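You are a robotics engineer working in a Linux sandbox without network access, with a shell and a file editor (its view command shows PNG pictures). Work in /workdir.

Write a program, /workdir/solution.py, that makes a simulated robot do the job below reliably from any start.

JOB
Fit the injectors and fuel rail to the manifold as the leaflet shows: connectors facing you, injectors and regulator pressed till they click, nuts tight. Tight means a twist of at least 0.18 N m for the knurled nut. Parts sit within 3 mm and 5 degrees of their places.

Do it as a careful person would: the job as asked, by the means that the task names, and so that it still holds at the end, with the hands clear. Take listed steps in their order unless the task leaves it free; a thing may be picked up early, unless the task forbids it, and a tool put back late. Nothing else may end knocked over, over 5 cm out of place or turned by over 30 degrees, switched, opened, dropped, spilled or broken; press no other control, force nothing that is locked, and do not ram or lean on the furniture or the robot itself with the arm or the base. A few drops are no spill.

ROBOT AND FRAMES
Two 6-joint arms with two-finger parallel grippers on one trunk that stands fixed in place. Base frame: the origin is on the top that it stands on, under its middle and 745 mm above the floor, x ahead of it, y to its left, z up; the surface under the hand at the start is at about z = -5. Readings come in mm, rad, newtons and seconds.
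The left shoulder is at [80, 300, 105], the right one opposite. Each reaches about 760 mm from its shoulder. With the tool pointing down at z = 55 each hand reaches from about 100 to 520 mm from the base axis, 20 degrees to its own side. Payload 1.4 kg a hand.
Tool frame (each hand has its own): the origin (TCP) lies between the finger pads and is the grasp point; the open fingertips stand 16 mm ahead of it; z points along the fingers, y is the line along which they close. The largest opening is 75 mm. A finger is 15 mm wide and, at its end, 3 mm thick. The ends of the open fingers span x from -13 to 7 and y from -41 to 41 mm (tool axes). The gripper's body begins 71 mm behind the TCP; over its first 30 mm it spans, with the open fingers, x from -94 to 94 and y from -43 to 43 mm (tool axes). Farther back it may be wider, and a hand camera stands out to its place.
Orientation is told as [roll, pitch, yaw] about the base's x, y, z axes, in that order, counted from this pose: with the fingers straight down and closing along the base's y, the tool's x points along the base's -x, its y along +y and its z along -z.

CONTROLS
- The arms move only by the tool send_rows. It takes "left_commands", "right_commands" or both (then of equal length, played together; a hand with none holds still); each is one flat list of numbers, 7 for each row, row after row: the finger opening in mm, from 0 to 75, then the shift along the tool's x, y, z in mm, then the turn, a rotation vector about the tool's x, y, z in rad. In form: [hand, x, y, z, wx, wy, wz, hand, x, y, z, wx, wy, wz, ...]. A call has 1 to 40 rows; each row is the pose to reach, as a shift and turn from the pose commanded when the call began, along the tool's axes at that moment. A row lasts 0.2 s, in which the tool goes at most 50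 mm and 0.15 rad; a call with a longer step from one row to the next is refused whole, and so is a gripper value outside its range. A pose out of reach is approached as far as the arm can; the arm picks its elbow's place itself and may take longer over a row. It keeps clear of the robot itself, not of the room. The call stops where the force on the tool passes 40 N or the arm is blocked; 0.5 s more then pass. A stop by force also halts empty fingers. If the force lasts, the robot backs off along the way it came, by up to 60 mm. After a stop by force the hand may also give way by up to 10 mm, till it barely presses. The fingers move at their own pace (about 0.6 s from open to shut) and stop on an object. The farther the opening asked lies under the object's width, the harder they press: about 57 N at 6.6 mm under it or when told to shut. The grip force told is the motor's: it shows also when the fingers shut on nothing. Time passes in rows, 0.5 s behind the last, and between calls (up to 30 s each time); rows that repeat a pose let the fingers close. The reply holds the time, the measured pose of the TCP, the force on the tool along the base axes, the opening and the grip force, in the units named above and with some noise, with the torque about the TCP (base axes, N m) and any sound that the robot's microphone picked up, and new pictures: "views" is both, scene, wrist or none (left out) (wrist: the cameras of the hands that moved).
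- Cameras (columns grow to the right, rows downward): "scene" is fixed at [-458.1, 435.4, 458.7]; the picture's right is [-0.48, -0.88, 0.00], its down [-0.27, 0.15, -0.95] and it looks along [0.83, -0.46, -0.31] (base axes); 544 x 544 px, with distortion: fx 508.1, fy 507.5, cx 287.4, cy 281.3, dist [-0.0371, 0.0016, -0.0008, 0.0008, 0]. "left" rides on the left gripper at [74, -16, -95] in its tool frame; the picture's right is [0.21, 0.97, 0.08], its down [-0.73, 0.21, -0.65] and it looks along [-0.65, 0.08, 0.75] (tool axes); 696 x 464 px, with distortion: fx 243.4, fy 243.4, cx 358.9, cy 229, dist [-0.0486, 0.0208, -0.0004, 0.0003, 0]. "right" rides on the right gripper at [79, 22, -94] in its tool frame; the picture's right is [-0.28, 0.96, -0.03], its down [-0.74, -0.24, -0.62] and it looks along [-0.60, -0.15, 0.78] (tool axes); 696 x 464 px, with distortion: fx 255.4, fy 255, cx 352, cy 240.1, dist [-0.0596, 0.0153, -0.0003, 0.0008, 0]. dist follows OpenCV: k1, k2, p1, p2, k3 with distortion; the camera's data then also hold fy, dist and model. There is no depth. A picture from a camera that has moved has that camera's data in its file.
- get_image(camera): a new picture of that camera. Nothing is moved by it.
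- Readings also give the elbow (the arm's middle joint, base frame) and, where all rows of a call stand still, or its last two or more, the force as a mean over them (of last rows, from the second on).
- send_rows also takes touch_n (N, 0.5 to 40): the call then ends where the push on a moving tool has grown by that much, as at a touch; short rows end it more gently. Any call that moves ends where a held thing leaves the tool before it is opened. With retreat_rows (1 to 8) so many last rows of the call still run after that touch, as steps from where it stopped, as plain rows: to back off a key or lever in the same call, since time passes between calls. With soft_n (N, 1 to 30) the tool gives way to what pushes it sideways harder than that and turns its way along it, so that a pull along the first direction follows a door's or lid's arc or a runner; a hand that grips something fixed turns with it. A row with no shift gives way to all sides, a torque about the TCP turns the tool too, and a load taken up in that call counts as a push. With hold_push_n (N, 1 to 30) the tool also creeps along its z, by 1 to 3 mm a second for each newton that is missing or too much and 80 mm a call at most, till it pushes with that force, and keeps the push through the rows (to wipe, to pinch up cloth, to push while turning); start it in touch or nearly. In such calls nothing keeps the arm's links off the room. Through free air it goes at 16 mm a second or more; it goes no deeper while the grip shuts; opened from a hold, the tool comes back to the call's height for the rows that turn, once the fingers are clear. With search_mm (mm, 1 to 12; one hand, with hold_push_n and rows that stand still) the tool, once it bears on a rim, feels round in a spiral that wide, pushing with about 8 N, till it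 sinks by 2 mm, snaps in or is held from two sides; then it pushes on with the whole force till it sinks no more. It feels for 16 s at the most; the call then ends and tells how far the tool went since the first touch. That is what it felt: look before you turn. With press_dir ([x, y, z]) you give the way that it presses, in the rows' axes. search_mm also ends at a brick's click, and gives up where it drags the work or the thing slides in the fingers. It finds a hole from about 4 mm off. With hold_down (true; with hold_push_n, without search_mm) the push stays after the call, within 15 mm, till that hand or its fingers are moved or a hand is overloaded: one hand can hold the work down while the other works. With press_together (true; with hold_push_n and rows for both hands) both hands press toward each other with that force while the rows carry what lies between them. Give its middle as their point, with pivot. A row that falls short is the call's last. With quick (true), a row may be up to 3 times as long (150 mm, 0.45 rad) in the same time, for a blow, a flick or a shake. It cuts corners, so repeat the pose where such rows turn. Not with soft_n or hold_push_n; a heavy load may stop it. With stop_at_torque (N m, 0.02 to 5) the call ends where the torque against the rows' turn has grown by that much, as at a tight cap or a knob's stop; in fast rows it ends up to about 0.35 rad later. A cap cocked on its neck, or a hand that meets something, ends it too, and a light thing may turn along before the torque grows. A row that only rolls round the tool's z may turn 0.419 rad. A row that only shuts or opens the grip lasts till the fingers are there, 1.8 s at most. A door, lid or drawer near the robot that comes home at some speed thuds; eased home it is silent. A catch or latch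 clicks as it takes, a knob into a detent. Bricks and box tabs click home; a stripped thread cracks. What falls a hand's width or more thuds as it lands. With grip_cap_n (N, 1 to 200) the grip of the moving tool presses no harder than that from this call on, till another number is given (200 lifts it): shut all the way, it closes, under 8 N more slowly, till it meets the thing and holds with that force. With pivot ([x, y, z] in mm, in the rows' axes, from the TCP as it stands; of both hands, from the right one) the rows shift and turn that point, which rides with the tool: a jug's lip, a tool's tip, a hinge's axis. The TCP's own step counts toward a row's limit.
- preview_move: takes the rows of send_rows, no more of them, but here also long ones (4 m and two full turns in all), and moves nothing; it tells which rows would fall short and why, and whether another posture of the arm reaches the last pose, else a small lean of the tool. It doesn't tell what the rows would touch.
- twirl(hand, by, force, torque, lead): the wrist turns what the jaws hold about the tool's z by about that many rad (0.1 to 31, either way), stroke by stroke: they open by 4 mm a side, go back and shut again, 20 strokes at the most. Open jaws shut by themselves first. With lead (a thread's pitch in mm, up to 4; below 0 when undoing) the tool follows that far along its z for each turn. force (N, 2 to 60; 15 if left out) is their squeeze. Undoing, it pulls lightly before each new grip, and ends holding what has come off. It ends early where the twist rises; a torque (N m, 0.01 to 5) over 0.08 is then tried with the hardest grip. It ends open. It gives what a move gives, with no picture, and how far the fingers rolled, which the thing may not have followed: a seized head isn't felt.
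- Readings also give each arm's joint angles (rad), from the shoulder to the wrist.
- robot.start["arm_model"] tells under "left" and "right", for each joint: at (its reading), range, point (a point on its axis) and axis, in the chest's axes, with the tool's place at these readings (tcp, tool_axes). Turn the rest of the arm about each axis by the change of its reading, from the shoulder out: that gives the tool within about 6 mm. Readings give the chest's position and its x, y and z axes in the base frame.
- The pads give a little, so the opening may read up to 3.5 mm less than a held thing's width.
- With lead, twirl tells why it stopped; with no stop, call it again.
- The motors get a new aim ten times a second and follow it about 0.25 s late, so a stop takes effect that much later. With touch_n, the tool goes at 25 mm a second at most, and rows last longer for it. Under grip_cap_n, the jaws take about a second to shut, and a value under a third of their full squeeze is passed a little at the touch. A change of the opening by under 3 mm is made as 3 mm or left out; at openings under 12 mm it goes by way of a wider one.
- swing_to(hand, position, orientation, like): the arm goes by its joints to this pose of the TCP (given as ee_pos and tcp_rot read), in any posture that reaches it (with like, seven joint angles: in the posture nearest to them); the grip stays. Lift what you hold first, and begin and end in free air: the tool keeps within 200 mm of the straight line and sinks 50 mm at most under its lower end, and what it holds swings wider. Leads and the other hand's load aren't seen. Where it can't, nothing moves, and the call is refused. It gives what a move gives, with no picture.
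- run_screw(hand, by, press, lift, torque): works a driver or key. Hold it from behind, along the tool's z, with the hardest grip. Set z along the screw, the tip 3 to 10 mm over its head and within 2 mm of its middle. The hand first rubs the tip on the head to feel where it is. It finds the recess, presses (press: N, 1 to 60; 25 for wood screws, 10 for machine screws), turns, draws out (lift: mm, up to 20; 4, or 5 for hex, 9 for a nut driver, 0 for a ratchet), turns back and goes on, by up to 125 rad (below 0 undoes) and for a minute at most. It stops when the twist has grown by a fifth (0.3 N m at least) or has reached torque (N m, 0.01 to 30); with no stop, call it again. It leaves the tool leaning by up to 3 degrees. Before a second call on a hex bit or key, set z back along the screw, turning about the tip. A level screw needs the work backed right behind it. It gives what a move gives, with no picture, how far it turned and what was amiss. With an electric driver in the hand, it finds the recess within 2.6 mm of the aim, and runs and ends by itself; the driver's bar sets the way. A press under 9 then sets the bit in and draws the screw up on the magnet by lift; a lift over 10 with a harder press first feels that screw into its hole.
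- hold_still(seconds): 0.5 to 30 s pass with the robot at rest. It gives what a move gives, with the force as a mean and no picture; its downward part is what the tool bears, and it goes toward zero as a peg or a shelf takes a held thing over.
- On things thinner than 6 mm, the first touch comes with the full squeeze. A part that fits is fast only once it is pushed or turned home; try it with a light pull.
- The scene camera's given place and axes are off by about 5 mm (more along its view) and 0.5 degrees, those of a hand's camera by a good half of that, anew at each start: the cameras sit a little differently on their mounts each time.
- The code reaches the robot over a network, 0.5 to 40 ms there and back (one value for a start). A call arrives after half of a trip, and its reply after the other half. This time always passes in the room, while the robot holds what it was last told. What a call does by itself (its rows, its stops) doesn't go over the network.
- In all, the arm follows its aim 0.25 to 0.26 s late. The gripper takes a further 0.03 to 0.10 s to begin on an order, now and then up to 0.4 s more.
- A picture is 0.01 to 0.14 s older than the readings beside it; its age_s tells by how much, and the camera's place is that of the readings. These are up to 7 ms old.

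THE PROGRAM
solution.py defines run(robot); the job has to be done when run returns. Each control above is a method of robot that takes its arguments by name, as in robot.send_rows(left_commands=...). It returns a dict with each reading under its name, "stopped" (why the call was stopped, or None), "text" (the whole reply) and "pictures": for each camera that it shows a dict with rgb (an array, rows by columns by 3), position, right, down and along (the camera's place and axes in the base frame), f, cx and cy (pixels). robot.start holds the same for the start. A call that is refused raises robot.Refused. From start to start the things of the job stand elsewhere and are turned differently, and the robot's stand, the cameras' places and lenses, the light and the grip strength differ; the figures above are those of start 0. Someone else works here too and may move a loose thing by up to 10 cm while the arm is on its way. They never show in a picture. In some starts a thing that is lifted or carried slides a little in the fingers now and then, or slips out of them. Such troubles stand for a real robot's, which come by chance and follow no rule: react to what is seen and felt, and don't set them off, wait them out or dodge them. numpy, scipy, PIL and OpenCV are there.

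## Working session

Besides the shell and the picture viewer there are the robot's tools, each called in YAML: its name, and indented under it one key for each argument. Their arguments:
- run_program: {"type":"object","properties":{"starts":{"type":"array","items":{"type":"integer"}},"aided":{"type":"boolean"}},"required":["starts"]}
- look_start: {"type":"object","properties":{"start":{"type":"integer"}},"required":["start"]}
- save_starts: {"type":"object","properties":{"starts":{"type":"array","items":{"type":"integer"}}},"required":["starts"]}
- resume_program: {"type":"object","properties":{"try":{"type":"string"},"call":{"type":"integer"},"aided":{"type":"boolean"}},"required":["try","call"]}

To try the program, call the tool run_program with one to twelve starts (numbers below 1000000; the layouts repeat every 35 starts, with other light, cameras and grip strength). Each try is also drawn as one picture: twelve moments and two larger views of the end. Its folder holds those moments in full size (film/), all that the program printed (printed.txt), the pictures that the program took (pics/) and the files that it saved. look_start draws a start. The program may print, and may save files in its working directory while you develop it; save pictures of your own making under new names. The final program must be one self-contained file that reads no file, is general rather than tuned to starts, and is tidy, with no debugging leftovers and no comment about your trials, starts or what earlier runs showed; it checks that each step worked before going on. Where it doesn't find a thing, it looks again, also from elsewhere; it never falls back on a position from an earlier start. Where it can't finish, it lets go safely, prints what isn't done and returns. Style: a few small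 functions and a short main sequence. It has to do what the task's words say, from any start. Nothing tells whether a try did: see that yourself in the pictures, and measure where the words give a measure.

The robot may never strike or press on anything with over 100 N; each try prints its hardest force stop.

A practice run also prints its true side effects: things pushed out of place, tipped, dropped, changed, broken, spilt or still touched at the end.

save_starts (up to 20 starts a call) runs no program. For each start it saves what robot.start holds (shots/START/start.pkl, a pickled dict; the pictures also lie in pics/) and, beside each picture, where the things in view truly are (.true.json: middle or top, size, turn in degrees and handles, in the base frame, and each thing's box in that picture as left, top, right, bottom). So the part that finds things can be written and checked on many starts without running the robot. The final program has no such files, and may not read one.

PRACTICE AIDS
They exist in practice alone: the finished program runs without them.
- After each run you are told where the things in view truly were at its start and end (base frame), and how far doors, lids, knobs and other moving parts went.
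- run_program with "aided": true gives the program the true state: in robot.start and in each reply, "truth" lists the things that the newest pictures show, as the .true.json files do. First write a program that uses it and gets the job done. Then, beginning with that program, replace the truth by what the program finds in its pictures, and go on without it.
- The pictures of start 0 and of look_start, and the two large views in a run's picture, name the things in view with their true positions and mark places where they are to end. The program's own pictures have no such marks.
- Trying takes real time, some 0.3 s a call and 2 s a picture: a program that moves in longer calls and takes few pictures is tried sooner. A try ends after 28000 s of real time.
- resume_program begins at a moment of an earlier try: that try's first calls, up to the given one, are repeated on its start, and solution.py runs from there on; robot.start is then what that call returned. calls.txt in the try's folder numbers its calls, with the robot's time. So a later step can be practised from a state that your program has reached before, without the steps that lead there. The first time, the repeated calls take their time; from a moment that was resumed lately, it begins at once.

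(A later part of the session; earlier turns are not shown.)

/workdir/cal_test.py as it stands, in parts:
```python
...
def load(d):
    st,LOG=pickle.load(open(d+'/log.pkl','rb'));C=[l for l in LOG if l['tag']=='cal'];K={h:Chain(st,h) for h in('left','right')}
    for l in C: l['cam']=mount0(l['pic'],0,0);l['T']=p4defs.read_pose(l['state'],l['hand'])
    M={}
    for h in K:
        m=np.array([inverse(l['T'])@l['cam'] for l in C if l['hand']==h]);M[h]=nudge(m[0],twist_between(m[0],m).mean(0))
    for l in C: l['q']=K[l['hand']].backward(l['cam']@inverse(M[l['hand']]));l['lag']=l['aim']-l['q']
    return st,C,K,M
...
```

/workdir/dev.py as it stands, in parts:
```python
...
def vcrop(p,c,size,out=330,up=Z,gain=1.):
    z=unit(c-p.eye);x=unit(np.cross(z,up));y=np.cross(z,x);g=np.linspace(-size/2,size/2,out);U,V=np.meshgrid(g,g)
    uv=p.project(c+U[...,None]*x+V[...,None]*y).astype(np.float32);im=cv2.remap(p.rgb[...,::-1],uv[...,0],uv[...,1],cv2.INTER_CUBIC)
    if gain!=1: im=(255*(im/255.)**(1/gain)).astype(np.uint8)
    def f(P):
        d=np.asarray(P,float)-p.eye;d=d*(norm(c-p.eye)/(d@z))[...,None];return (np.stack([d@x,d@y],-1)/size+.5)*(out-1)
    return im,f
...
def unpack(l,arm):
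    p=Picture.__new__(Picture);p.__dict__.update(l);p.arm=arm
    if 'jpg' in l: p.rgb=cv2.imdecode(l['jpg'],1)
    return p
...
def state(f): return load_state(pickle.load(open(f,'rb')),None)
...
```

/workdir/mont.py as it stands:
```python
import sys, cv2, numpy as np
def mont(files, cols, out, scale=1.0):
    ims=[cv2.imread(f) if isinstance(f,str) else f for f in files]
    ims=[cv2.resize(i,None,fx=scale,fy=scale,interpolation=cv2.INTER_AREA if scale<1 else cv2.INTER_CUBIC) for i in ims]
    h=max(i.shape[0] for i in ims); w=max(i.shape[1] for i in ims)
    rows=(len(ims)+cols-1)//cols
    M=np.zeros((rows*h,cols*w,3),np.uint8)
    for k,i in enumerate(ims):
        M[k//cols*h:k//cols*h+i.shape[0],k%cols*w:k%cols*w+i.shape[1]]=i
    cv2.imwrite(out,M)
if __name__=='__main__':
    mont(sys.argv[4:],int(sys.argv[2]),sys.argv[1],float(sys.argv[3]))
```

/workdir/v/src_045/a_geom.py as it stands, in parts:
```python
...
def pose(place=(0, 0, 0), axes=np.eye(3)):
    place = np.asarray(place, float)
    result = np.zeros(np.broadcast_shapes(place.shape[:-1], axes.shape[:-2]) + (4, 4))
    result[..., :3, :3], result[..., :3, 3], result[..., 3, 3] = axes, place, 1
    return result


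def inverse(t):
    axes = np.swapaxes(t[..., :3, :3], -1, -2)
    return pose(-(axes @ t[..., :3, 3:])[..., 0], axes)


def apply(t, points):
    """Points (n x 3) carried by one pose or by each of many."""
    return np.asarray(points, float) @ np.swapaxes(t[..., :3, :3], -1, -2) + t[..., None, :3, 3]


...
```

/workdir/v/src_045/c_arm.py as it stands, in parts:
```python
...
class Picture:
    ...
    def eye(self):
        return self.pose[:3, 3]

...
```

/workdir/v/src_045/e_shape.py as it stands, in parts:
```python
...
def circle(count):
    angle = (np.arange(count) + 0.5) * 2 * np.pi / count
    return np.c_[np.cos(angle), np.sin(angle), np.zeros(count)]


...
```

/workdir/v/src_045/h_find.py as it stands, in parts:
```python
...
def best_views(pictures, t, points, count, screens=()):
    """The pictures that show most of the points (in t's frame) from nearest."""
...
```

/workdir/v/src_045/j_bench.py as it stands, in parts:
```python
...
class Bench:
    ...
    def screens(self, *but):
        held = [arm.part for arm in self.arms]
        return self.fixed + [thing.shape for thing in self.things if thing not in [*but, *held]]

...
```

View /workdir/runs/045_start77/film.png

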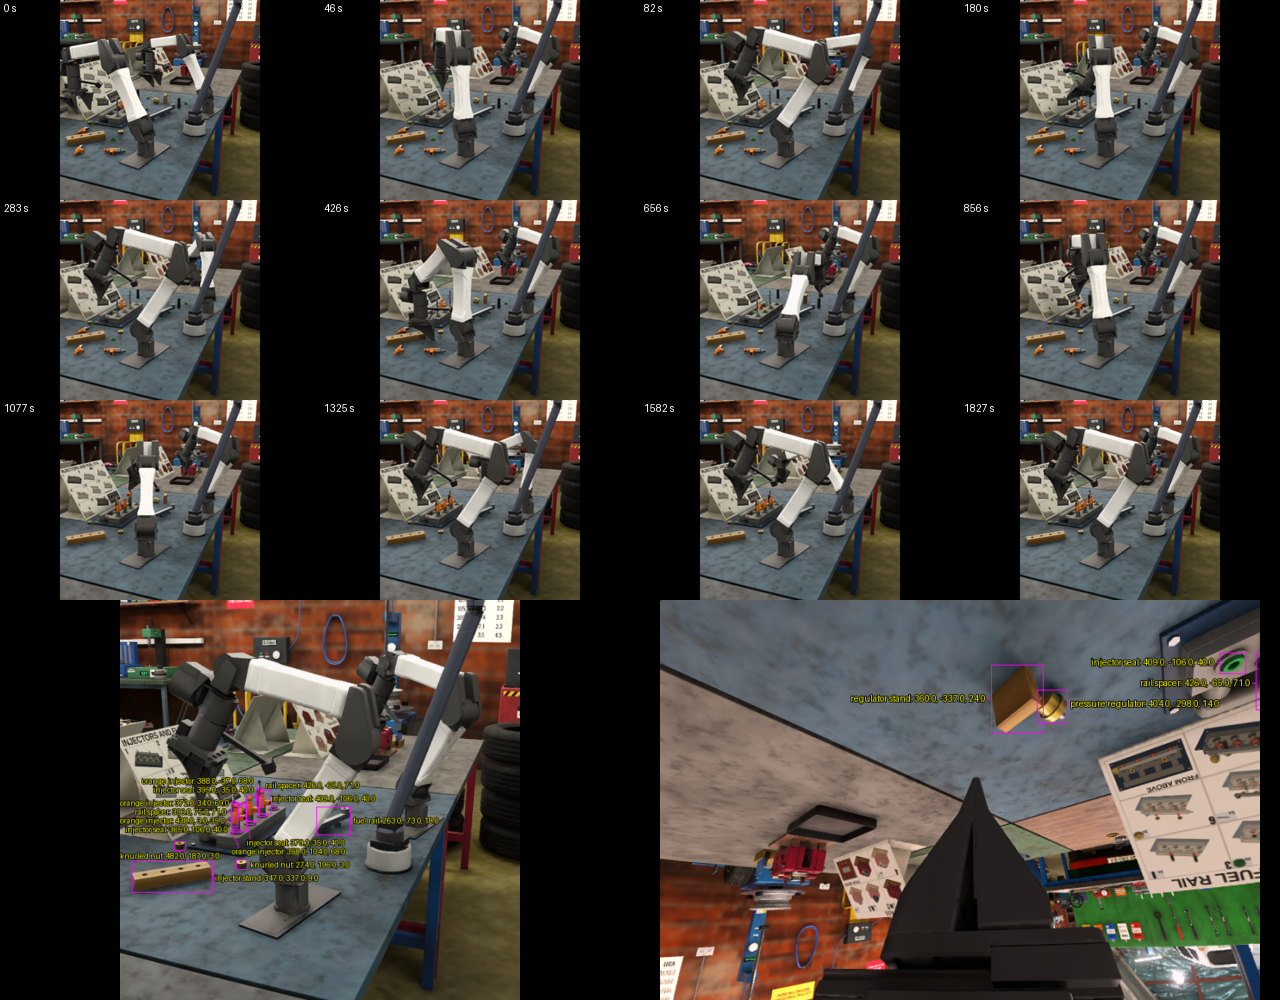

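```bash
cd /workdir && cat dev.py | head -60; cat src/h_find.py
```

```text
import os;os.environ.setdefault('OPENBLAS_NUM_THREADS','1')
import glob,pickle,sys,json,time,os
for _f in sorted(glob.glob('/workdir/src/*.py')): exec(compile(open(_f).read(),_f,'exec'))
from mont import mont
_d=os.getcwd();os.makedirs('/tmp/dev',exist_ok=True);os.chdir('/tmp/dev');exec(compile(open('/workdir/dbg.py').read(),'dbg.py','exec'));os.chdir(_d);OUT=sys.stdout
def snap(*a,**k): pass
np.set_printoptions(suppress=True,linewidth=200,precision=2)
class FakeRobot:
    def __init__(s,st): s.start=st
def load_log(d):
    st,LOG,kw=pickle.load(open(d if d.endswith('pkl') else d+'/log.pkl','rb'));arms={}
    for h in('left','right'):
        a=Arm.__new__(Arm);Chain.__init__(a,st,h);a.name=h;a.reply=st;a.part=a.grip=None;a.opening=0;a.hear(st);a.home=a.motors;a.shunned=[];arms[h]=a
    P=[]
    for l in LOG:
        p=unpack(l,arms[l['hand']]);p.arm.told_mount=l['told_mount'];p.arm.assume(np.r_[l['errors'],[0]*3][:30]);p.arm.foot=l.get('foot',p.arm.foot);p.arm.gains=l.get('gains');P.append(p)
    return st,arms,P,kw
def vcrop(p,c,size,out=330,up=Z,gain=1.):
    z=unit(c-p.eye);x=unit(np.cross(z,up));y=np.cross(z,x);g=np.linspace(-size/2,size/2,out);U,V=np.meshgrid(g,g)
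    uv=p.project(c+U[...,None]*x+V[...,None]*y).astype(np.float32);im=cv2.remap(p.rgb[...,::-1],uv[...,0],uv[...,1],cv2.INTER_CUBIC)
    if gain!=1: im=(255*(im/255.)**(1/gain)).astype(np.uint8)
    def f(P):
        d=np.asarray(P,float)-p.eye;d=d*(norm(c-p.eye)/(d@z))[...,None];return (np.stack([d@x,d@y],-1)/size+.5)*(out-1)
    return im,f
def dline(im,a,b,col): cv2.line(im,tuple((np.clip(a,-2e3,2e3)*16).astype(int)),tuple((np.clip(b,-2e3,2e3)*16).astype(int)),col,1,cv2.LINE_AA,4)
def wire(im,f,shape,T,col):
    for c in shape.solids:
        h=ConvexHull(c);uv=f(apply(T,c))
        for k,s in enumerate(h.simplices):
            for m,nb in enumerate(h.neighbors[k]):
                if nb>k and h.equations[k,:3]@h.equations[nb,:3]<.9: a,b=np.delete(s,m);dline(im,uv[a],uv[b],col)
def show(shape,t,views,size=110,out=260,screens=(),gain=1.2,c=None):
    ims=[];c=apply(t,[np.vstack(shape.solids).mean(0)])[0] if c is None else c
    for p in views:
        im,f=vcrop(p,c,size,out,up=Z+.01*X,gain=gain);w=outline(shape,t,p,screens)[0]
        for u in f(w): cv2.circle(im,tuple((u*16).astype(int)),12,(255,0,255),-1,cv2.LINE_AA,4)
        ims.append(im)
    return ims
def setup(s):
    st,arms,P,kw=load_log(f'sv/{s}.pkl');P=[p for p in P if p.tag=='cal'];M,sc=pickle.load(open(f'sv/m{s}.pkl','rb'));balance_colours(arms.values(),P,M,sc)
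    return arms,P,M,sc,kw
def plot(series,w=390,h=260,lim=None,title=''):
    im=np.full((h,w,3),255,np.uint8);lo,hi=lim or (min(np.nanmin(s) for s in series),max(np.nanmax(s) for s in series));hi+=1e-9
    for s,c in zip(series,[(0,0,0),(0,0,220),(0,160,0),(220,0,0),(200,0,200),(0,160,200)]):
        p=np.c_[np.linspace(5,w-5,len(s)),h-8-(np.array(s)-lo)/(hi-lo)*(h-28)];cv2.polylines(im,[(p*16).astype(np.int32)],False,c,1,cv2.LINE_AA,4)
    cv2.putText(im,'%s %.2f..%.2f'%(title,lo,hi),(4,14),0,.45,(0,0,0),1,cv2.LINE_AA);im[-1]=im[:,-1]=0;return im
def unpack(l,arm):
    p=Picture.__new__(Picture);p.__dict__.update(l);p.arm=arm
    if 'jpg' in l: p.rgb=cv2.imdecode(l['jpg'],1)
    return p
def fake_bench(s):
    arms,P,M,sc,kw=setup(s);b=Bench.__new__(Bench);b.arms=list(arms.values());b.manifold,b.scale=M,sc;b.kinds=make_kinds(sc);b.block=MANIFOLD.moved(scale=sc)
    b.fixed=[b.block.moved(M),find_leaflet(kw['pts'],M),find_neighbours(P),TRUNK];b.things=[Thing(b.kinds[n],t) for n,f in pickle.load(open(f'sv/f{s}.pkl','rb')).items() for t in f]
    for a in b.arms: a.aim=a.motors=PARK.copy();a.aim_known=True;a.bias=np.zeros(6);a.reply={a.name+'_gripper_width':0.}
    return b
def load_snap(f,b):
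    n,t,L=pickle.load(open(f,'rb'));return b.kinds[n],t,[unpack(l,[a for a in b.arms if a.name==l['hand']][0]) for l in L]
def state(f): return load_state(pickle.load(open(f,'rb')),None)
def to_truth(b,s):
    from t1 import truth


# ---------------------------------------------------------------- finding things

def bench_grid(z, step=2.0, near=None, depth=(44, 740)):
    """Points at height z over the bench's whole width, or round one place."""
    x, y = (depth, (-640, 640)) if near is None else near[:2, None] + [-190, 191]
    return np.stack(np.meshgrid(np.arange(*x, step), np.arange(*y, step), [z], indexing="ij"), -1)[:, :, 0]


def plan_view(pictures, layer, points, steep=3):
    """The mean of a layer of the pictures at the points; views from close above count most."""
    total, weights = 0, 1e-9
    for picture in pictures:
        away = norm(points - picture.eye)
        weight = picture.read(picture.unhidden, points) * np.maximum((picture.eye[2] - points[..., 2]) / away, 0.05) ** steep * (250 / away) ** 2
        total, weights = total + weight * picture.read(layer(picture), points), weights + weight
    return (total / (weights + 0.01)).astype(np.float32)


def summits(values, points, count, apart=5):
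    """The points at which the values have their highest local maxima."""
    tops = np.argwhere(values >= cv2.dilate(values, np.ones((2 * apart + 1,) * 2)))
    tops = tops[np.argsort(-values[tuple(tops.T)])[:count]]
    return points[tuple(tops.T)]


def best_views(pictures, t, points, count, screens=()):
    """The pictures that show most of the points (in t's frame) from nearest."""
    points, merits = apply(t, points), []
    for picture in pictures:
        shown = picture.shows(points)
        for screen in screens:
            shown &= ~screen.hides(picture.eye, points)
        merits.append((shown / np.maximum(norm(points - picture.eye), 150)).sum())
    return [pictures[k] for k in np.argsort(merits)[::-1][:count] if merits[k] > 0]


def holes(pictures, z, count):
    """The places at height z that look most like dark holes in something light."""
    grid = bench_grid(z, depth=(0, 740))
    light = plan_view(pictures, lambda picture: picture.lab[..., 0].copy(), grid)
    depth = cv2.GaussianBlur(cv2.morphologyEx(light, cv2.MORPH_CLOSE, np.ones((1, 9))), (0, 0), 0.8)
    depth = np.minimum(depth, cv2.GaussianBlur(cv2.morphologyEx(light, cv2.MORPH_CLOSE, np.ones((9, 1))), (0, 0), 0.8))
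    return summits(depth - cv2.GaussianBlur(light, (0, 0), 0.8), grid, count)


def facing(left, right, z):
    """An upright pose midway between two points, with y toward the first."""
    y = unit(left - right)
    return pose([*(left + right)[:2] / 2, z], np.c_[np.cross(y, Z), y, Z])


def find_manifold(pictures):
    """The manifold's pose and the scale of all parts."""
    spots, guesses = holes(pictures, BLOCK_HEIGHT - 2, 40), []
    for left, right in itertools.permutations(spots, 2):
        for i, j in itertools.combinations(range(4), 2):
            scale = norm(left - right) / (PORTS[i][1] - PORTS[j][1])
            if abs(scale - 1) < 0.13 and unit(left - right)[1] > 0.3:
                t = facing(left, right, scale * BLOCK_HEIGHT) @ pose([0, -scale * (PORTS[i][1] + PORTS[j][1]) / 2, 0])
                miss = norm(apply(t, np.c_[PORTS, [0] * 4] * scale)[:, None, :2] - spots[:, :2]).min(1)
                guesses.append((np.minimum(miss, 6).sum(), t, scale))
    found = []
    for _, t, scale in sorted(guesses, key=lambda guess: guess[0]):
        if len(found) < 25 and all(abs(t - other).max() > 5 and support < 0.39 for other, support, _ in found):
            views = best_views(pictures, t, np.c_[PORTS, [0] * 4], 8)
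            twists = np.c_[leeway(t, [2, 2, 1.5], [0.002, 0.002, 0.015]), [0, 0, 0, 0, 0, 0, 0.015]]
            t, support, growth = fit(MANIFOLD.moved(scale=scale), t, views, twists, tries=40)
            found.append((t, support, scale * growth))
    return max(found, key=lambda one: one[1], default=(None, 0, 1))


def balance_colours(arms, pictures, manifold, scale):
    """Sets each camera's gains so that the block's top looks a middle grey."""
    spots = apply(manifold, scale * np.array([[x, y, 0] for x in (-15, 5, 33) for y in (-140, -100, -55, 0, 55, 100, 140)]))
    for arm in arms:
        seen = [p.read(p.rgb, spots[p.shows(spots) & (unit(p.eye - spots)[:, 2] > 0.5)].reshape(1, -1, 3))[0]
                for p in pictures if p.arm is arm and (p.shows(spots) & (unit(p.eye - spots)[:, 2] > 0.5)).any()]
        arm.gains = np.float32(155 / np.median(np.vstack(seen), axis=0))


def robust_fit(terms, values, scales):
    """Linear coefficients that heed the values less the farther they lie off, and how much each was heeded."""
    trust = np.ones(len(values))
    for scale in np.geomspace(*scales, 20):
        coefficients = np.linalg.lstsq(terms * trust[:, None], values * trust, rcond=None)[0]
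        trust = 1 / (1 + ((values - terms @ coefficients) / scale) ** 2)
    return coefficients, trust


def find_leaflet(pictures, points, manifold):
    """The leaflet behind the manifold, from the points seen on its face and then from its edges."""
    frame = pose(manifold[:3, 3] * [1, 1, 0], manifold[:3, :3])
    points = apply(inverse(frame), points)
    points = points[(abs(points - [260, 0, 190]) < [160, 450, 140]).all(1)]
    if len(points) < 40:
        return Shape()
    face, trust = robust_fit(np.c_[points[:, 1:], np.ones(len(points))], points[:, 0], (30, 2))
    left, right = apply(frame, [[face @ [y, 0, 1], y, 0] for y in np.percentile(points[trust > 0.5, 1], [99.7, 0.3]) + [12, -12]])
    t, shape = facing(left, right, 0), LEAFLET.moved(scale=norm(left - right) / 420)
    twists = np.c_[leeway(t, [0.7, 8, 0], 0), [0, 0, 0, 0, 0, 0, 0.025]]
    t, _, growth = fit(Shape(creases=shape.creases), t, best_views(pictures, t, shape.creases[:, :3], 14), twists, tries=200, reach=22)
    return shape.moved(t, growth)


def find_neighbours(pictures):
    """Walls a little beyond the bench's sides, where other things stand."""
    def blueness(picture):
        rgb = np.log(cv2.blur(picture.rgb * picture.arm.gains, (5, 5)) + 8)
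        return rgb[..., 2] - rgb[..., 0]

    grid = bench_grid(0, 6.0)[15:]
    blue = plan_view(pictures, blueness, grid)
    bench = cv2.morphologyEx(np.uint8(blue > 0.45 * np.median(blue[:30, 40:-40])), cv2.MORPH_OPEN, np.ones((5, 5)))
    rows, walls = bench.any(1), Shape()
    for side in (-1, 1):
        ends = np.where(bench, side * grid[..., 1], 0).max(1)[rows]
        (slope, y), _ = robust_fit(np.c_[grid[rows, 0, 0], np.ones(len(ends))], ends, (60, 6))
        walls += hull(*[[x, side * (slope * x + y + out), z] for x in (140, 900) for out in (12, 400) for z in (0, 295)])
    return walls


def ramp(values, low, high):
    return np.clip((values - low) / (high - low), 0, 1)


@functools.lru_cache(maxsize=100)
def tint_layer(picture, tint):
    """How well each pixel has the tint, on a logarithmic scale."""
    rgb = cv2.GaussianBlur(picture.rgb * picture.arm.gains / 255, (0, 0), 0.8)
    light, red, yellow = cv2.split(cv2.cvtColor(np.minimum(rgb, 1), cv2.COLOR_RGB2Lab))
    blue = (rgb[..., 2] - rgb[..., 0]) / (rgb[..., 2] + rgb[..., 0] + 0.04)
    if tint == "green":
        share = ramp((rgb[..., 1] - rgb[..., ::2].max(-1)) / (rgb[..., 1] + 0.12), 0.07, 0.16)
    elif tint == "plain":
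        share = ramp(blue, 0.15, 0.08)
    elif tint == "dark":
        share = ramp(rgb[..., 2] / np.median(rgb[..., 2][picture.unhidden > 0]), 0.9, 0.6) * (0.4 + 0.6 * ramp(blue, 0.2, 0.12))
    else:
        share = ramp(yellow + red / 2, 4, 14) * ramp(red, -18, -10)
        share = np.maximum(share, ramp(picture.lab[..., 0], 85, 95)) if tint == "brass" else share
    return np.uint8(100 * np.log1p(11.5 * share) + 0.5)


def tint_at(pictures, tint, points, steep=0):
    """From 0 to 1: whether all the pictures show the tint at the points."""
    return np.expm1(plan_view(pictures, lambda picture: tint_layer(picture, tint), points, steep) / 100) / 11.5


class Kind:
    """A kind of thing: its shape, the tint of some of its solids, and the ways in which it rests on the bench."""

    def __init__(self, name, count, shape, tint, support, tilts, tinted=slice(None), round_=False, lookalikes=()):
        self.name, self.count, self.shape, self.tint, self.support, self.round = name, count, shape, tint, support, round_
        self.skin, self.lookalikes = shape.skin(2.5), lookalikes
        self.radius = norm(self.skin - (self.skin.min(0) + self.skin.max(0)) / 2).max()
        self.coloured = Shape(shape.solids[tinted])
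        spots = np.random.default_rng(0).uniform(self.skin.min(0) - 8, self.skin.max(0) + 8, (4000, 3))
        depth = self.coloured.distance(spots)
        self.inside, self.outside = spots[depth < -1][:40], spots[(depth > 3) & (depth < 7)][:40]
        self.middle, self.outmost = spots[depth < 0].mean(0), spots[np.argsort(norm(spots[:, :2]) * (depth < -1.5))[-12:]]
        self.girth = norm((self.inside - self.middle)[:, :2]).mean()
        self.rests = self.resting(tilts)

    def resting(self, tilts):
        """Poses in which the thing, turned by each rotation vector, touches the bench."""
        return [pose([0, 0, -(self.skin @ axes[2]).min()], axes) for axes in spin(np.reshape(tilts, (-1, 3)))]

    def leeway(self, t, shift, tumbled):
        """Twists by which a resting or tumbled thing may be off a guess."""
        swing, middle = min(0.06, 1.6 / self.radius) * shift, apply(t, [self.middle])[0]
        twists = leeway(t, [shift, shift, shift if tumbled else 1], [swing if tumbled else 0.015] * 2 + [swing], middle)
        return np.c_[twists, leeway(t, 0, [0, 0, 0.08 * shift], axes=t[:3, :3])] if self.name == "injector" else twists

    def likeness(self, poses, pictures):
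        """How well the tint fills the thing at each pose, less how far it spills over."""
        share = tint_at(pictures, self.tint, apply(poses, np.vstack([self.inside, self.outside])))
        return share[:, :len(self.inside)].mean(1) - 0.8 * share[:, len(self.inside):].mean(1)


def make_kinds(scale):
    upright, lying = [0, 0, 0], [np.pi / 2, 0, 0]
    stands = [Kind(name, 1, box(-np.array(size) * scale / 2, np.array(size) * scale / 2), "warm", 0.6, [upright, lying])
              for name, size in STAND_SIZES.items()]
    kinds = [Kind("rail", 1, RAIL.moved(scale=scale), None, 0.42, [upright, [0, -np.pi / 2, 0], [-0.2, 2.48, 0], [-3.09, 0, 0]]),
             Kind("seal", 4, SEAL.moved(scale=scale), "green", 0.6, upright, round_=True),
             *stands,
             Kind("injector", 4, INJECTOR.moved(scale=scale), "warm", 0.42, [lying, np.negative(lying)], slice(2, None),
                  lookalikes=pose(axes=about(Z, np.radians(np.arange(20, 360, 20))))),
             Kind("regulator", 1, REGULATOR.moved(scale=scale), "brass", 0.33, [1.82, 0, 0], slice(1, None), round_=True),
             Kind("nut", 2, NUT.moved(scale=scale), "brass", 0.58, upright, slice(1), round_=True,
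                  lookalikes=[pose(15 * scale * Z, DOWN)]),
             Kind("spacer", 2, SPACER.moved(scale=scale), "dark", 0.45, upright, round_=True)]
    return {kind.name: kind for kind in kinds}


def guess_poses(kind, spot, pictures, tumbled, rng):
    """A few different poses near a spot that suit the tints in the pictures."""
    poses = pose(axes=about(Z, rng.uniform(-np.pi, np.pi, 900))) @ np.array(kind.rests)[rng.integers(len(kind.rests), size=900)]
    free = np.array([1, 1, 0, 0, 0, 1.0])
    if tumbled:
        standing = about(Z, rng.uniform(-np.pi, np.pi, 150))
        poses, free = pose(axes=np.vstack([Rotation.random(2500, random_state=rng).as_matrix(), standing, DOWN @ standing])), np.ones(6)
    middles = poses @ pose(kind.middle)
    middles[:, :3, 3] += (spot + rng.normal(size=(len(poses), 3)) * (1 + kind.radius / 10) - middles[:, :3, 3]) * free[:3]
    likeness, chosen = kind.likeness(middles @ pose(-kind.middle), pictures), []
    for k in np.argsort(-likeness)[:600 if kind.round else 200]:
        turns = [middles[k, :3, :3].T @ other[:3, :3] for other in chosen]
        if len(chosen) < (12 if tumbled or kind.round else 5) and all(turn[2, 2] < 0.92 if kind.round else np.trace(turn) < 2.7 for turn in turns):
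            chosen.append(middles[k])
    middles = np.array(chosen)
    for size in (1, 0.7, 0.5, 0.3):
        twists = rng.normal(size=(50, len(middles), 6)) * np.repeat([4, 0 if kind.round else min(0.25, 6 / kind.radius)], 3) * free * size
        twists[0] = 0
        tried = nudge(middles, twists)
        likeness = kind.likeness((tried @ pose(-kind.middle)).reshape(-1, 4, 4), pictures).reshape(50, -1)
        middles = tried[likeness.argmax(0), np.arange(len(middles))]
    return (middles @ pose(-kind.middle))[likeness.max(0) > max(0.7 * likeness.max(), 0.3)]


def tinted_spots(kind, pictures, solid, tumbled, near):
    """Places outside the known things where the kind's tint stands out, the likeliest first."""
    levels = {tuple(np.percentile(apply(rest, kind.inside)[:, 2], [20, 50, 80]).round()) for rest in kind.rests}
    spots, size = [], kind.radius / 2 if tumbled else kind.girth
    for heights in [(z - 6, z + 6) for z in range(10, 115, 13)] if tumbled else levels:
        grid = bench_grid(np.mean(heights), 4.0, near, (-52, 780))
        share = np.prod([tint_at(pictures, kind.tint, grid * [1, 1, 0] + z * Z, steep=2) for z in heights], axis=0)
        gaps = solid.gap(grid, kind.radius + 9)
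        share = np.float32(share ** (1 / len(heights)) * (gaps > 5))
        share = cv2.GaussianBlur(share, (0, 0), size / 7) - 0.6 * cv2.GaussianBlur(share, (0, 0), size / 2.5)
        if tumbled and heights[0] > 10:
            share *= 0.6 * np.sqrt(ramp(np.minimum(gaps, grid[..., 2]), kind.radius + 9, 13))
        spots += list(summits(share, np.dstack([grid, share]), 40, 3))
    spots.sort(key=lambda spot: -spot[3])
    return [spot[:3] for k, spot in enumerate(spots)
            if spot[3] > max(0.04, 0.2 * spots[0][3]) and all(norm(spot - other) > 9 for other in spots[:k])]


def merit(kind, t, support, pictures):
    """About 1 for a true sighting, and under 0.6 for a false one."""
    return support / kind.support * (min(1, kind.likeness(t[None], pictures)[0] / 0.55) if kind.tint else 1)


def room_under(kind, t, solid):
    """How far a thing at a pose is from touching the bench or the solid; negative where it lies in them."""
    points = apply(t, kind.skin)
    return min(points[:, 2].min(), solid.gap(points, 10).min())


def right_way_round(kind, t, support, pictures, screens, tumbled):
    """Of a fitted pose and those that look much like it, the best. Returns its merit and the pose."""
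    fits = [(t, 1.06 * support)] + [fit(kind.shape, t @ other, pictures, kind.leeway(t @ other, 2, tumbled), screens, 24, 8)[:2]
                                    for other in kind.lookalikes]
    if len(fits) > 1:
        spots, solid, errors = apply(t @ kind.lookalikes, kind.outmost).reshape(-1, 3), sum(screens, Shape()), []
        for picture in pictures:
            shown = picture.shows(spots) & ~solid.hides(picture.eye, spots)
            covered = [kind.coloured.moved(t).hides(picture.eye, 2 * spots - picture.eye) for t, _ in fits]
            errors.append((abs(tint_at([picture], kind.tint, spots[None]) - covered) * shown).mean(1))
        marks = [support - 0.12 * ramp(room_under(kind, t, solid), -2, -5) for t, support in fits]
        t, support = fits[np.argmax(marks - 0.7 * np.mean(errors, axis=0))]
    return merit(kind, t, support, pictures), t


def sighting(kind, spot, pictures, screens, tumbled, rng):
    """The merit and the pose of the best fit near a spot that neither floats nor lies in or behind something else."""
    solid, fits = sum(screens, Shape()), [(0, None, 0)]
    for _ in range(3):
        for t in guess_poses(kind, spot, pictures, tumbled, rng):
            t, support, _ = fit(kind.shape, t, pictures, kind.leeway(t, 2.5, tumbled), screens, 24, 6)
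            if -5 < room_under(kind, t, solid) < 5 and len(best_views(pictures, t, [kind.middle], 2, screens)) == 2:
                fits.append((merit(kind, t, support, pictures), t, support))
        worth, t, support = max(fits, key=lambda one: one[0])
        if not 0.3 < worth < 0.9:
            break
        spot = apply(t, [kind.middle])[0]
    if worth > 0.45:
        worth, t = right_way_round(kind, t, support, pictures, screens, tumbled)
        singly = [merit(kind, *fit(kind.shape, t, [p], leeway(t, 1.2, 0), screens, 16, 5)[:2], [p]) for p in pictures]
        log('     joint', kind.name, apply(t, [kind.middle])[0].round(), '%.2f %.2f' % (worth, np.median(singly)))  # DBG
        worth = max(worth, 0.8 * np.median(singly))
    return worth, t


def sightings(kind, pictures, screens, known, least, tumbled, near):
    """Poses of the things of a kind, beyond the known ones, that have the least merit."""
    found, rng, tried = [], np.random.default_rng(int(100 * least)), 0
    for spot in tinted_spots(kind, pictures, sum(screens, Shape()), tumbled, near):
        twins = sum((kind.shape.moved(t) for t in known + found), Shape())
        if len(known + found) == kind.count or tried == (12 if tumbled else 20):
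            break
        views = [p for p in pictures if not (tumbled and twins.hides(p.eye, 3 * spot[None] - 2 * p.eye)[0])]
        views = best_views(views, pose(spot), 12 * circle(4), 7, screens)
        if twins.gap(spot, 6) > 5 and len(views) > 1:
            worth, t = sighting(kind, spot, views, screens + [twins], tumbled, rng)
            tried += 1
            if worth > least and twins.gap(apply(t, [kind.middle])[0], 7) > 6:
                found.append(t)
    return found


def find_rail(kind, pictures, scale, screens):
    """The pose of the standing rail, by the holes in its lugs, and its support."""
    spots, found = holes(pictures, 10.5 * scale, 40), [(None, 0)]
    for left, right in itertools.permutations(spots, 2):
        if abs(norm(left - right) - 152 * scale) < 4:
            t = facing(left, right, 0) @ pose([-26 * scale, 0, 0])
            views = best_views(pictures, t, np.c_[PORTS, [30] * 4], 6, screens)
            t, support, _ = fit(kind.shape, t, views, leeway(t, [2, 2, 2], [0.01, 0.04, 0.015]), screens, tries=24)
            found.append((t, support * (room_under(kind, t, screens[0]) > -6)))
    return max(found, key=lambda one: one[1])


def find_toppled_rail(kind, pictures, scale, screens):
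    """The pose of the rail, lying in any way, by the longest straight streak on the bench, and its support."""
    grid, patch, streaks, found = bench_grid(14, depth=(-140, 780)), bench_grid(0, near=np.zeros(3)) / scale, [], []
    plain = np.float32(tint_at(pictures, "plain", grid, 2) * (sum(screens, Shape()).gap(grid, 6) > 5))
    for way in circle(360)[:180]:
        across, along = abs(patch @ np.cross(Z, way)), abs(patch @ way)
        match = cv2.filter2D(plain, -1, 1.6 * (along < 156) * (across < 9) - 0.6 * (along < 175) * (across < 20))
        streaks.append((match.max(), grid.reshape(-1, 3)[match.argmax()], way))
    _, spot, way = max(streaks, key=lambda streak: streak[0])
    for end, rest, middle in itertools.product((way, -way), kind.rests, (-30, -12, 6)):
        t = facing(spot + end, spot - end, 0) @ shifted(rest, apply(rest, [[0, middle, 22]])[0] * [-1, -1, 0])
        views = best_views(pictures, t, np.c_[PORTS, [23] * 4], 6, screens)
        for shift in 4, 1.5:
            twists = leeway(t, shift, [0.012, 0.03 * shift, 0.012], apply(t, [kind.middle])[0], t[:3, :3])
            t, support, _ = fit(kind.shape, t, views, twists, screens, 120, 6 + 2 * shift)
        found.append((t, support))
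    return max(found, key=lambda one: one[1])
```

```bash
cd /workdir && cat src/f_models.py src/g_fit.py; cat vw.py; cat s1.py | head -40
```

```text
# The gripper in its tool frame: the finger on the +y side when shut, the body, and about where the camera is.
FINGER = (hull([7, 0, 16], [-5, 0, 16], [7, 3, 16], [-5, 3, 16], [7, 0, -66], [7, 27, -66], [-60, 0, -46],
               [-60, 13, -46], [-60, 0, -66], [-60, 19, -66])
          + hull([-60, 0, -46], [-60, 13, -46], [-96, 0, -61], [-96, 14, -61], [-96, 0, -73], [-96, 14, -73],
                 [7, 0, -73], [7, 27, -73], [7, 0, -66], [7, 27, -66]))
PALM = (box([-94, -43, -92], [0, 43, -66]) + rod(30, -195, -92, (-44, 0)) + box([-96, -16, -118], [-70, 16, -92]))
CAMERA = [84, 0, -104]

TRUNK = sum([box([20, y - 112, 0], [97, y + 112, 16]) + box([22, y - 107, 38], [98, y + 107, 66])
             + rod(35, 0, 65, (62, y)) + rod(46, 65, 150, (64, y)) for y in (-300, 300)],
            rod(58, 0, 70) + rod(28, 0, 150) + rod(40, 150, 900))


@functools.lru_cache(maxsize=None)
def fingers(opening):
    finger = FINGER.moved(pose([0, opening / 2, 0]))
    return finger + finger.moved(np.diag([1.0, -1, 1, 1]))


# The parts at their usual size. Each stands on its origin as it will in the end, with x away from the robot.
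PORTS, STUDS = [(0, 114), (0, 38), (0, -38), (0, -114)], [(26, 76), (26, -76)]
BLOCK_HEIGHT, STUD_TOP, RAIL_HEIGHT, SOCKET = 41.5, 96.8, 63.8, (0, -152)
ALONG_X = pose(axes=about(Y, np.pi / 2))
MANIFOLD = sum(
    [rod(15.4, 0, 4, at) + ring(10.4, 4, at) + rod(16, 42, 80, (16, at[1]), rims=(0, 0)).moved(ALONG_X) for at in PORTS]
    + [rod(9.9, 0, 4, at) + rod(3.8, 4, 75.3, at, rims=(0, 0)) + rod(3.9, 75.3, STUD_TOP, at) for at in STUDS]
    + [rod(6.2, -33, -29, (x, y), rims=(0, 1)) for x in (-39.3, 106.5) for y in (-159, 159)]
    + [box([-51, -170, -BLOCK_HEIGHT], [116, 170, -33], 8), beam(74, 110, -143, 143, -33, 2, 11)],
    box([-24, -150, -33], [42, 150, 0]))
SEAL = rod(10, 0, 9.6) + ring(5.2, 9.6)
SPACER = rod(9.4, 0, 65.5) + ring(5.2, 65.5)
NUT = rod(12.8, 4, 15) + ring(4.5, 15) + rod(9, 0, 4) + ring(4.5, 0)
INJECTOR = (rod(4.8, 0, 18.5) + rod(9.5, 18.5, 37) + rod(10, 37, 63.4) + rod(10, 63.4, 68.8, top=6, rims=(0, 0))
            + rod(6, 68.8, 84, rims=(0, 0)) + ring(6, 78.5) + ring(6, 80.8) + rod(6, 84, 87.7, top=4.4, rims=(0, 1))
            + box([-23.6, -7.7, 46.4], [-6, 7.7, 58.4], 2.5) + Shape(creases=box([-23.8, -5.8, 48.1], [-20, 5.8, 56], 2.5).creases))
REGULATOR = (rod(5, 0, 11.7, rims=(1, 0)) + rod(5, 11.7, 15.6, top=18) + rod(18, 15.6, 25, rims=(0, 1)) + rod(20, 25, 29)
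             + rod(15.7, 29, 45) + rod(15.7, 45, 48, top=7, rims=(0, 0)) + rod(2.5, 48, 58.4))
RAIL = sum(
    [rod(10.5, 0, 13.8, at) for at in PORTS]
    + [box([9, y - 14.2, 6], [40, y + 14.2, 10.5], 3) + ring(4.6, 10.5, (x, y)) for x, y in STUDS]
    + [rod(12, 32.3, 46.5, SOCKET) + ring(6.4, 46.5, SOCKET), line([-6, 139, 31.3], [6, 139, 31.3]),
       rod(3.5, 140, 162).moved(pose([0, 0, 23.4], about(X, -np.pi / 2)))],
    beam(-8.8, 8.8, -168.5, 140, 14.5, 32.3, 1.8))
# The leaflet's board, its foot and its props. Its side edges and the frames of its panels tell its width.
LEAFLET = sum([hull(*[[x, y, z] for x, z in section for y in (-side, side)])
               for side, section in [(213, [(-6, 0), (14, 0), (152, 273), (172, 273)]), (211, [(0, 0), (196, 0), (0, 4), (196, 4)]),
                                     (140, [(0, 0), (200, 0), (172, 273)])]]
              + [line([6, y, 10], [130, y, 225], 6) for y in (-210, -201, 201, 210)], Shape())
STAND_SIZES = {"injector stand": (170, 40, 28), "regulator stand": (60, 60, 20)}


# ---------------------------------------------------------------- fitting shapes to pictures

def leeway(t, shift, turn, about_point=None, axes=np.eye(3)):
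    """Twists (columns) by which a pose may be off: shifts along the given axes and turns about them."""
    lever = t[:3, 3] - (t[:3, 3] if about_point is None else about_point)
    turns = axes * turn
    twists = np.block([[axes * shift, np.cross(turns.T, lever).T], [np.zeros((3, 3)), turns], [np.zeros((1, 6))]])
    return twists[:, twists.any(0)]


def outline(shape, t, picture, screens=()):
    """The edges that a picture should show of a shape: points, pixels, normals and weights."""
    eye = apply(np.linalg.inv(t), [picture.eye])[0]
    points, ways = shape.edges(eye)
    world = apply(t, points)
    shown = np.flatnonzero(picture.shows(world))
    shown = shown[~shape.hides(eye, points[shown])]
    for screen in screens:
        shown = shown[~screen.hides(picture.eye, world[shown])]
    pixels = picture.project(world[shown])
    along = picture.project(world[shown] + 0.2 * ways[shown] @ t[:3, :3].T) - pixels
    return world[shown], pixels, unit(along[:, ::-1] * [1, -1]), np.minimum(1, 5 * norm(along))


def edge_peaks(picture, pixels, normals, steps):
    """At each step along each normal: how clear an edge lies there, and exactly where."""
    across = pixels[:, None] + np.r_[steps[0] - 1, steps[0] - 0.5, steps, steps[-1] + 0.5, steps[-1] + 1][:, None] * normals[:, None]
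    a, b = (picture.sample(across + side * normals[:, None, ::-1] * [1, -1]) for side in (-0.8, 0.8))
    change = norm((a + b)[:, 2:] - (a + b)[:, :-2]) / 2
    before, peak, after = change[:, :-2], change[:, 1:-1], change[:, 2:]
    clear = np.maximum(peak - 0.6 * norm(a - b)[:, 2:-2], 0) * (peak > before) * (peak >= after)
    exact = steps + np.clip((after - before) / (4 * np.maximum(2 * peak - before - after, 1e-6)), -0.25, 0.25)
    return clear ** 2 / (clear ** 2 + 2.5 ** 2) * (0.6 + 0.4 * clear / (clear + 10)), exact


def edge_pass(shape, t, pictures, twists, screens, guesses, reach, blurs):
    """Moves guesses (multiples of the twists) to where edges agree. Returns the best, its support and its firmness."""
    steps, rows = np.arange(-2 * int(reach), 2 * int(reach) + 1) / 2, []
    for picture in pictures:
        points, pixels, normals, weights = outline(shape, t, picture, screens)
        if len(points) > 8:
            slope = ((picture.project(points[:, None] + 0.1 * np.eye(3)) - pixels[:, None]) * normals[:, None]).sum(-1) / 0.1
            lever = points - t[:3, 3]
            rows.append((np.c_[slope, np.cross(lever, slope), (lever * slope).sum(1)] @ twists,
                         weights / np.sqrt(1 + weights.sum() / 40), *edge_peaks(picture, pixels, normals, steps)))
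    if not rows:
        return guesses[0], 0.0, np.eye(twists.shape[1])
    slopes, weights, clear, exact = map(np.concatenate, zip(*rows))
    size, lines, centre = twists.shape[1], np.arange(len(slopes)), guesses[0]
    squares = (slopes[:, :, None] * slopes[:, None]).reshape(len(slopes), -1)
    for blur in blurs:
        kernel = np.exp(-((steps[:, None] - steps) / blur) ** 2 / 2)
        found = clear @ kernel
        target = (clear * exact) @ kernel / (found + 1e-6)
        found[:, [0, -1]] = 0
        for _ in range(4):
            index = np.clip(np.rint(2 * ((guesses - centre) @ slopes.T - steps[0])), 0, len(steps) - 1).astype(int)
            near = found[lines, index]
            trust = weights * near / (near + 0.3) / (0.25 + 0.25 * blur ** 2)
            firmness = (trust @ squares).reshape(-1, size, size) + np.eye(size)
            guesses = centre + np.linalg.solve(firmness, ((trust * target[lines, index]) @ slopes - centre)[..., None])[..., 0]
        support = np.minimum(near, 1) @ weights
        order = np.argsort(0.3 * (guesses ** 2).sum(1) - support)[:len(guesses) // 2 + 1]
        guesses = guesses[order]
    return guesses[0], support[order[0]] / weights.sum(), firmness[order[0]]


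def fit(shape, t, pictures, twists, screens=(), tries=80, reach=9):
    """The pose near t at which a shape's edges lie best on those in the pictures, its support (0 to 1) and its scale.

    A seventh row of the twists lets the scale change.
    """
    x = np.zeros(twists.shape[1])
    passes = [(tries, reach, np.geomspace(reach / 3, 0.9, 6)), (tries // 8, 4, (1.3, 1.0, 0.8)), (0, 3, (0.8, 0.7))]
    for count, reach, blurs in passes[tries == 0:]:
        guesses = x + np.random.default_rng(0).normal(size=(count + 1, len(x))) * (np.arange(count + 1) > 0)[:, None] * (1 if count == tries else 0.2)
        change = twists @ x
        x, support, _ = edge_pass(shape.moved(scale=1 + change[6]) if change[6] else shape, nudge(t, change[:6]), pictures,
                                  twists, screens, guesses, reach, blurs)
    change = twists @ x
    return nudge(t, change[:6]), support, 1 + change[6]
# vw.py cols files... -> v/a.png (shelf packing to 1560 px wide)
import sys,cv2,numpy as np
k=float(sys.argv[1]);ims=[cv2.resize(cv2.imread(f),None,fx=k,fy=k,interpolation=cv2.INTER_AREA if k<1 else cv2.INTER_CUBIC) for f in sys.argv[2:]];W=max(1570,max(i.shape[1] for i in ims));x=y=h=0;P=[]
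for i in ims:
    if x+i.shape[1]>W: x=0;y+=h+2;h=0
    P.append((x,y));x+=i.shape[1]+3;h=max(h,i.shape[0])
o=np.zeros((y+h,max(p[0]+i.shape[1] for p,i in zip(P,ims)),3),np.uint8)
for (x,y),i in zip(P,ims): o[y:y+i.shape[0],x:x+i.shape[1]]=i
cv2.imwrite('/workdir/v/a.png',o);print(o.shape)
from dev import *
import re
def case(run,c):
    near,L=pickle.load(open(f'runs/{run}/s/{c:04d}_search.pkl','rb'))
    S=[f for f in sorted(glob.glob(f'runs/{run}/s/*_state.pkl')) if int(os.path.basename(f)[:4])<c][-1];b=state(S);regain(b,run)
    n=near
    if near is None:
        for f in sorted(glob.glob(f'runs/{run}/s/*_search.pkl'))[::-1]:
            if int(os.path.basename(f)[:4])<c:
                n=pickle.load(open(f,'rb'))[0]
                if n is not None: break
    for a in b.arms:
        if a.part: a.part.pose=a.held;a.part=None
    th=min(b.things,key=lambda t:norm(t.middle-n));b.things.remove(th)
    P=[unpack(l,[a for a in b.arms if a.name==l['hand']][0]) for l in L]
    line=[l for l in open(f'runs/{run}/out.txt') if 'MISHAP' in l and int(l.split()[0])<c][-1]
    m=re.search(r"\(\[(.*?)\], 'tilt', (.*?), 'yaw', (.*?),",line);tr=(np.array(eval(m[1])),float(m[2]),float(m[3])) if m else None
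    return b,th,near,P,tr
def cases():
    for f in sorted(glob.glob('runs/*/s/*_search.pkl')): yield f.split('/')[1],int(os.path.basename(f)[:4])
if __name__=='__main__':
    import dev
    C=[(sys.argv[1],int(c)) for c in sys.argv[2:]] if len(sys.argv)>2 else list(cases())[int(sys.argv[1])::2]
    if len(sys.argv)==2: dev.OUT=open('/dev/null','w')
    for run,c in C:
        b,th,near,P,tr=case(run,c)
        if near is None and len(sys.argv)==2: continue
        n=len(b.things);t0=time.time();b.take_stock(P,near)
        print(run,c,th.kind.name,len(P),None if near is None else near.round(),'true',tr,'found',[(t.kind.name,t.middle.round(),round(57.3*np.arccos(min(1,t.pose[2,2]))),round(57.3*np.arctan2(t.pose[1,1],t.pose[0,1]))) for t in b.things[n:]],'%.0fs'%(time.time()-t0),flush=True)
```

```bash
cd /workdir && sed -n 60,90p dev.py; cat > r1.py <<'EOF'
from dev import *
run='045_start77'
b=state(f'runs/{run}/s/0725_state.pkl')
print(b.manifold,b.scale,apply(inverse(b.manifold),[[437,3,41]])/b.scale)
ims=[]
for c in (194,849):
    near,L=pickle.load(open(f'runs/{run}/s/{c:04d}_search.pkl','rb'))
    P=[unpack(l,[a for a in b.arms if a.name==l['hand']][0]) for l in L]
    c=np.array([436,0,42.]);V=best_views(P,pose(c),12*circle(4),8,b.screens())
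    print(len(P),[p.eye.round() for p in V])
    ims+=[vcrop(p,c,150,330,up=Z+.01*X)[0] for p in V[:8]]
cv2.imwrite('v/a.png',np.vstack([np.hstack(ims[i:i+4]) for i in range(0,16,4)]))
EOF
python3 r1.py
```

```text
    from t1 import truth
    A=[];B=[];T=truth(s)
    for th in b.things:
        if th.kind.name in('seal','nut','spacer'):
            c=apply(th.pose,[(th.kind.skin.min(0)+th.kind.skin.max(0))/2])[0];L=[t['centre'] for t in T if th.kind.name in t['name']]
            u=min(L,key=lambda u:norm(u-c))
            if norm(u-c)<45: A.append(c);B.append(u)
    A=np.array(A);B=np.array(B);R=Rotation.align_vectors(B-B.mean(0),A-A.mean(0))[0].as_matrix();W=pose(B.mean(0)-R@A.mean(0),R);return W,apply(W,A)-B
def snaps(run,tag,name):
    S=sorted(glob.glob(f'runs/{run}/s/*_state.pkl'));cache={}
    for f in sorted(glob.glob(f'runs/{run}/s/*_{tag}.pkl')):
        c=int(os.path.basename(f)[:4])
        if pickle.load(open(f,'rb'))[0]!=name: continue
        g=([s for s in S if int(os.path.basename(s)[:4])<=c] or S)[-1 if any(int(os.path.basename(s)[:4])<=c for s in S) else 0]
        if g not in cache: cache={g:state(g)}
        b=cache[g];yield (c,b,*load_snap(f,b))
make_kinds=functools.lru_cache(maxsize=None)(make_kinds)
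def pic_calls(run):
    C=[int(l.split()[0]) for l in open(f'runs/{run}/calls.txt') if 'get_image' in l]
    F=[f for f in sorted(glob.glob(f'runs/{run}/pics/*.png'),key=lambda f:int(os.path.basename(f).split('_')[0])) if not os.path.basename(f).startswith('000')]
    return C,F
def raw_pic(f,arms,width=0.):
    shot=json.load(open(f[:-3]+'json'));shot['rgb']=cv2.imread(f)[...,::-1].copy();a=[a for a in arms if a.name in f][0]
    r=a.reply;a.reply={a.name+'_gripper_width':width};p=Picture(a,shot);a.reply=r;p.lag=0*p.lag;p.locate();return p
def regain(b,run):
    for d in [f'runs/{run}']+sorted(glob.glob('runs/03*_'+run.split('_')[1]))[::-1]:
        if os.path.exists(d+'/log.pkl'):
            st,arms,P,kw=load_log(d)
            if len(P)<20: continue
            balance_colours(arms.values(),P,b.manifold,b.scale)
            for a in b.arms: a.gains=arms[a.name].gains
[[  0.98  -0.2   -0.   385.07]
 [  0.2    0.98  -0.     0.07]
 [  0.    -0.     1.    39.99]
 [  0.     0.     0.     1.  ]] 0.944879213563125 [[54.44 -8.16  0.89]]
40 [array([493., -76., 212.]), array([471.,  82., 235.]), array([496., -43., 278.]), array([338.,  88., 301.]), array([373., -65., 321.]), array([355., 194., 280.]), array([ 556., -225.,  245.]), array([220.,  40., 298.])]
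40 [array([476., -82., 236.]), array([496.,  69., 259.]), array([316.,  77., 271.]), array([341., -49., 299.]), array([ 331., -169.,  242.]), array([526., -95., 247.]), array([199.,  58., 257.]), array([538., 236., 273.])]
```

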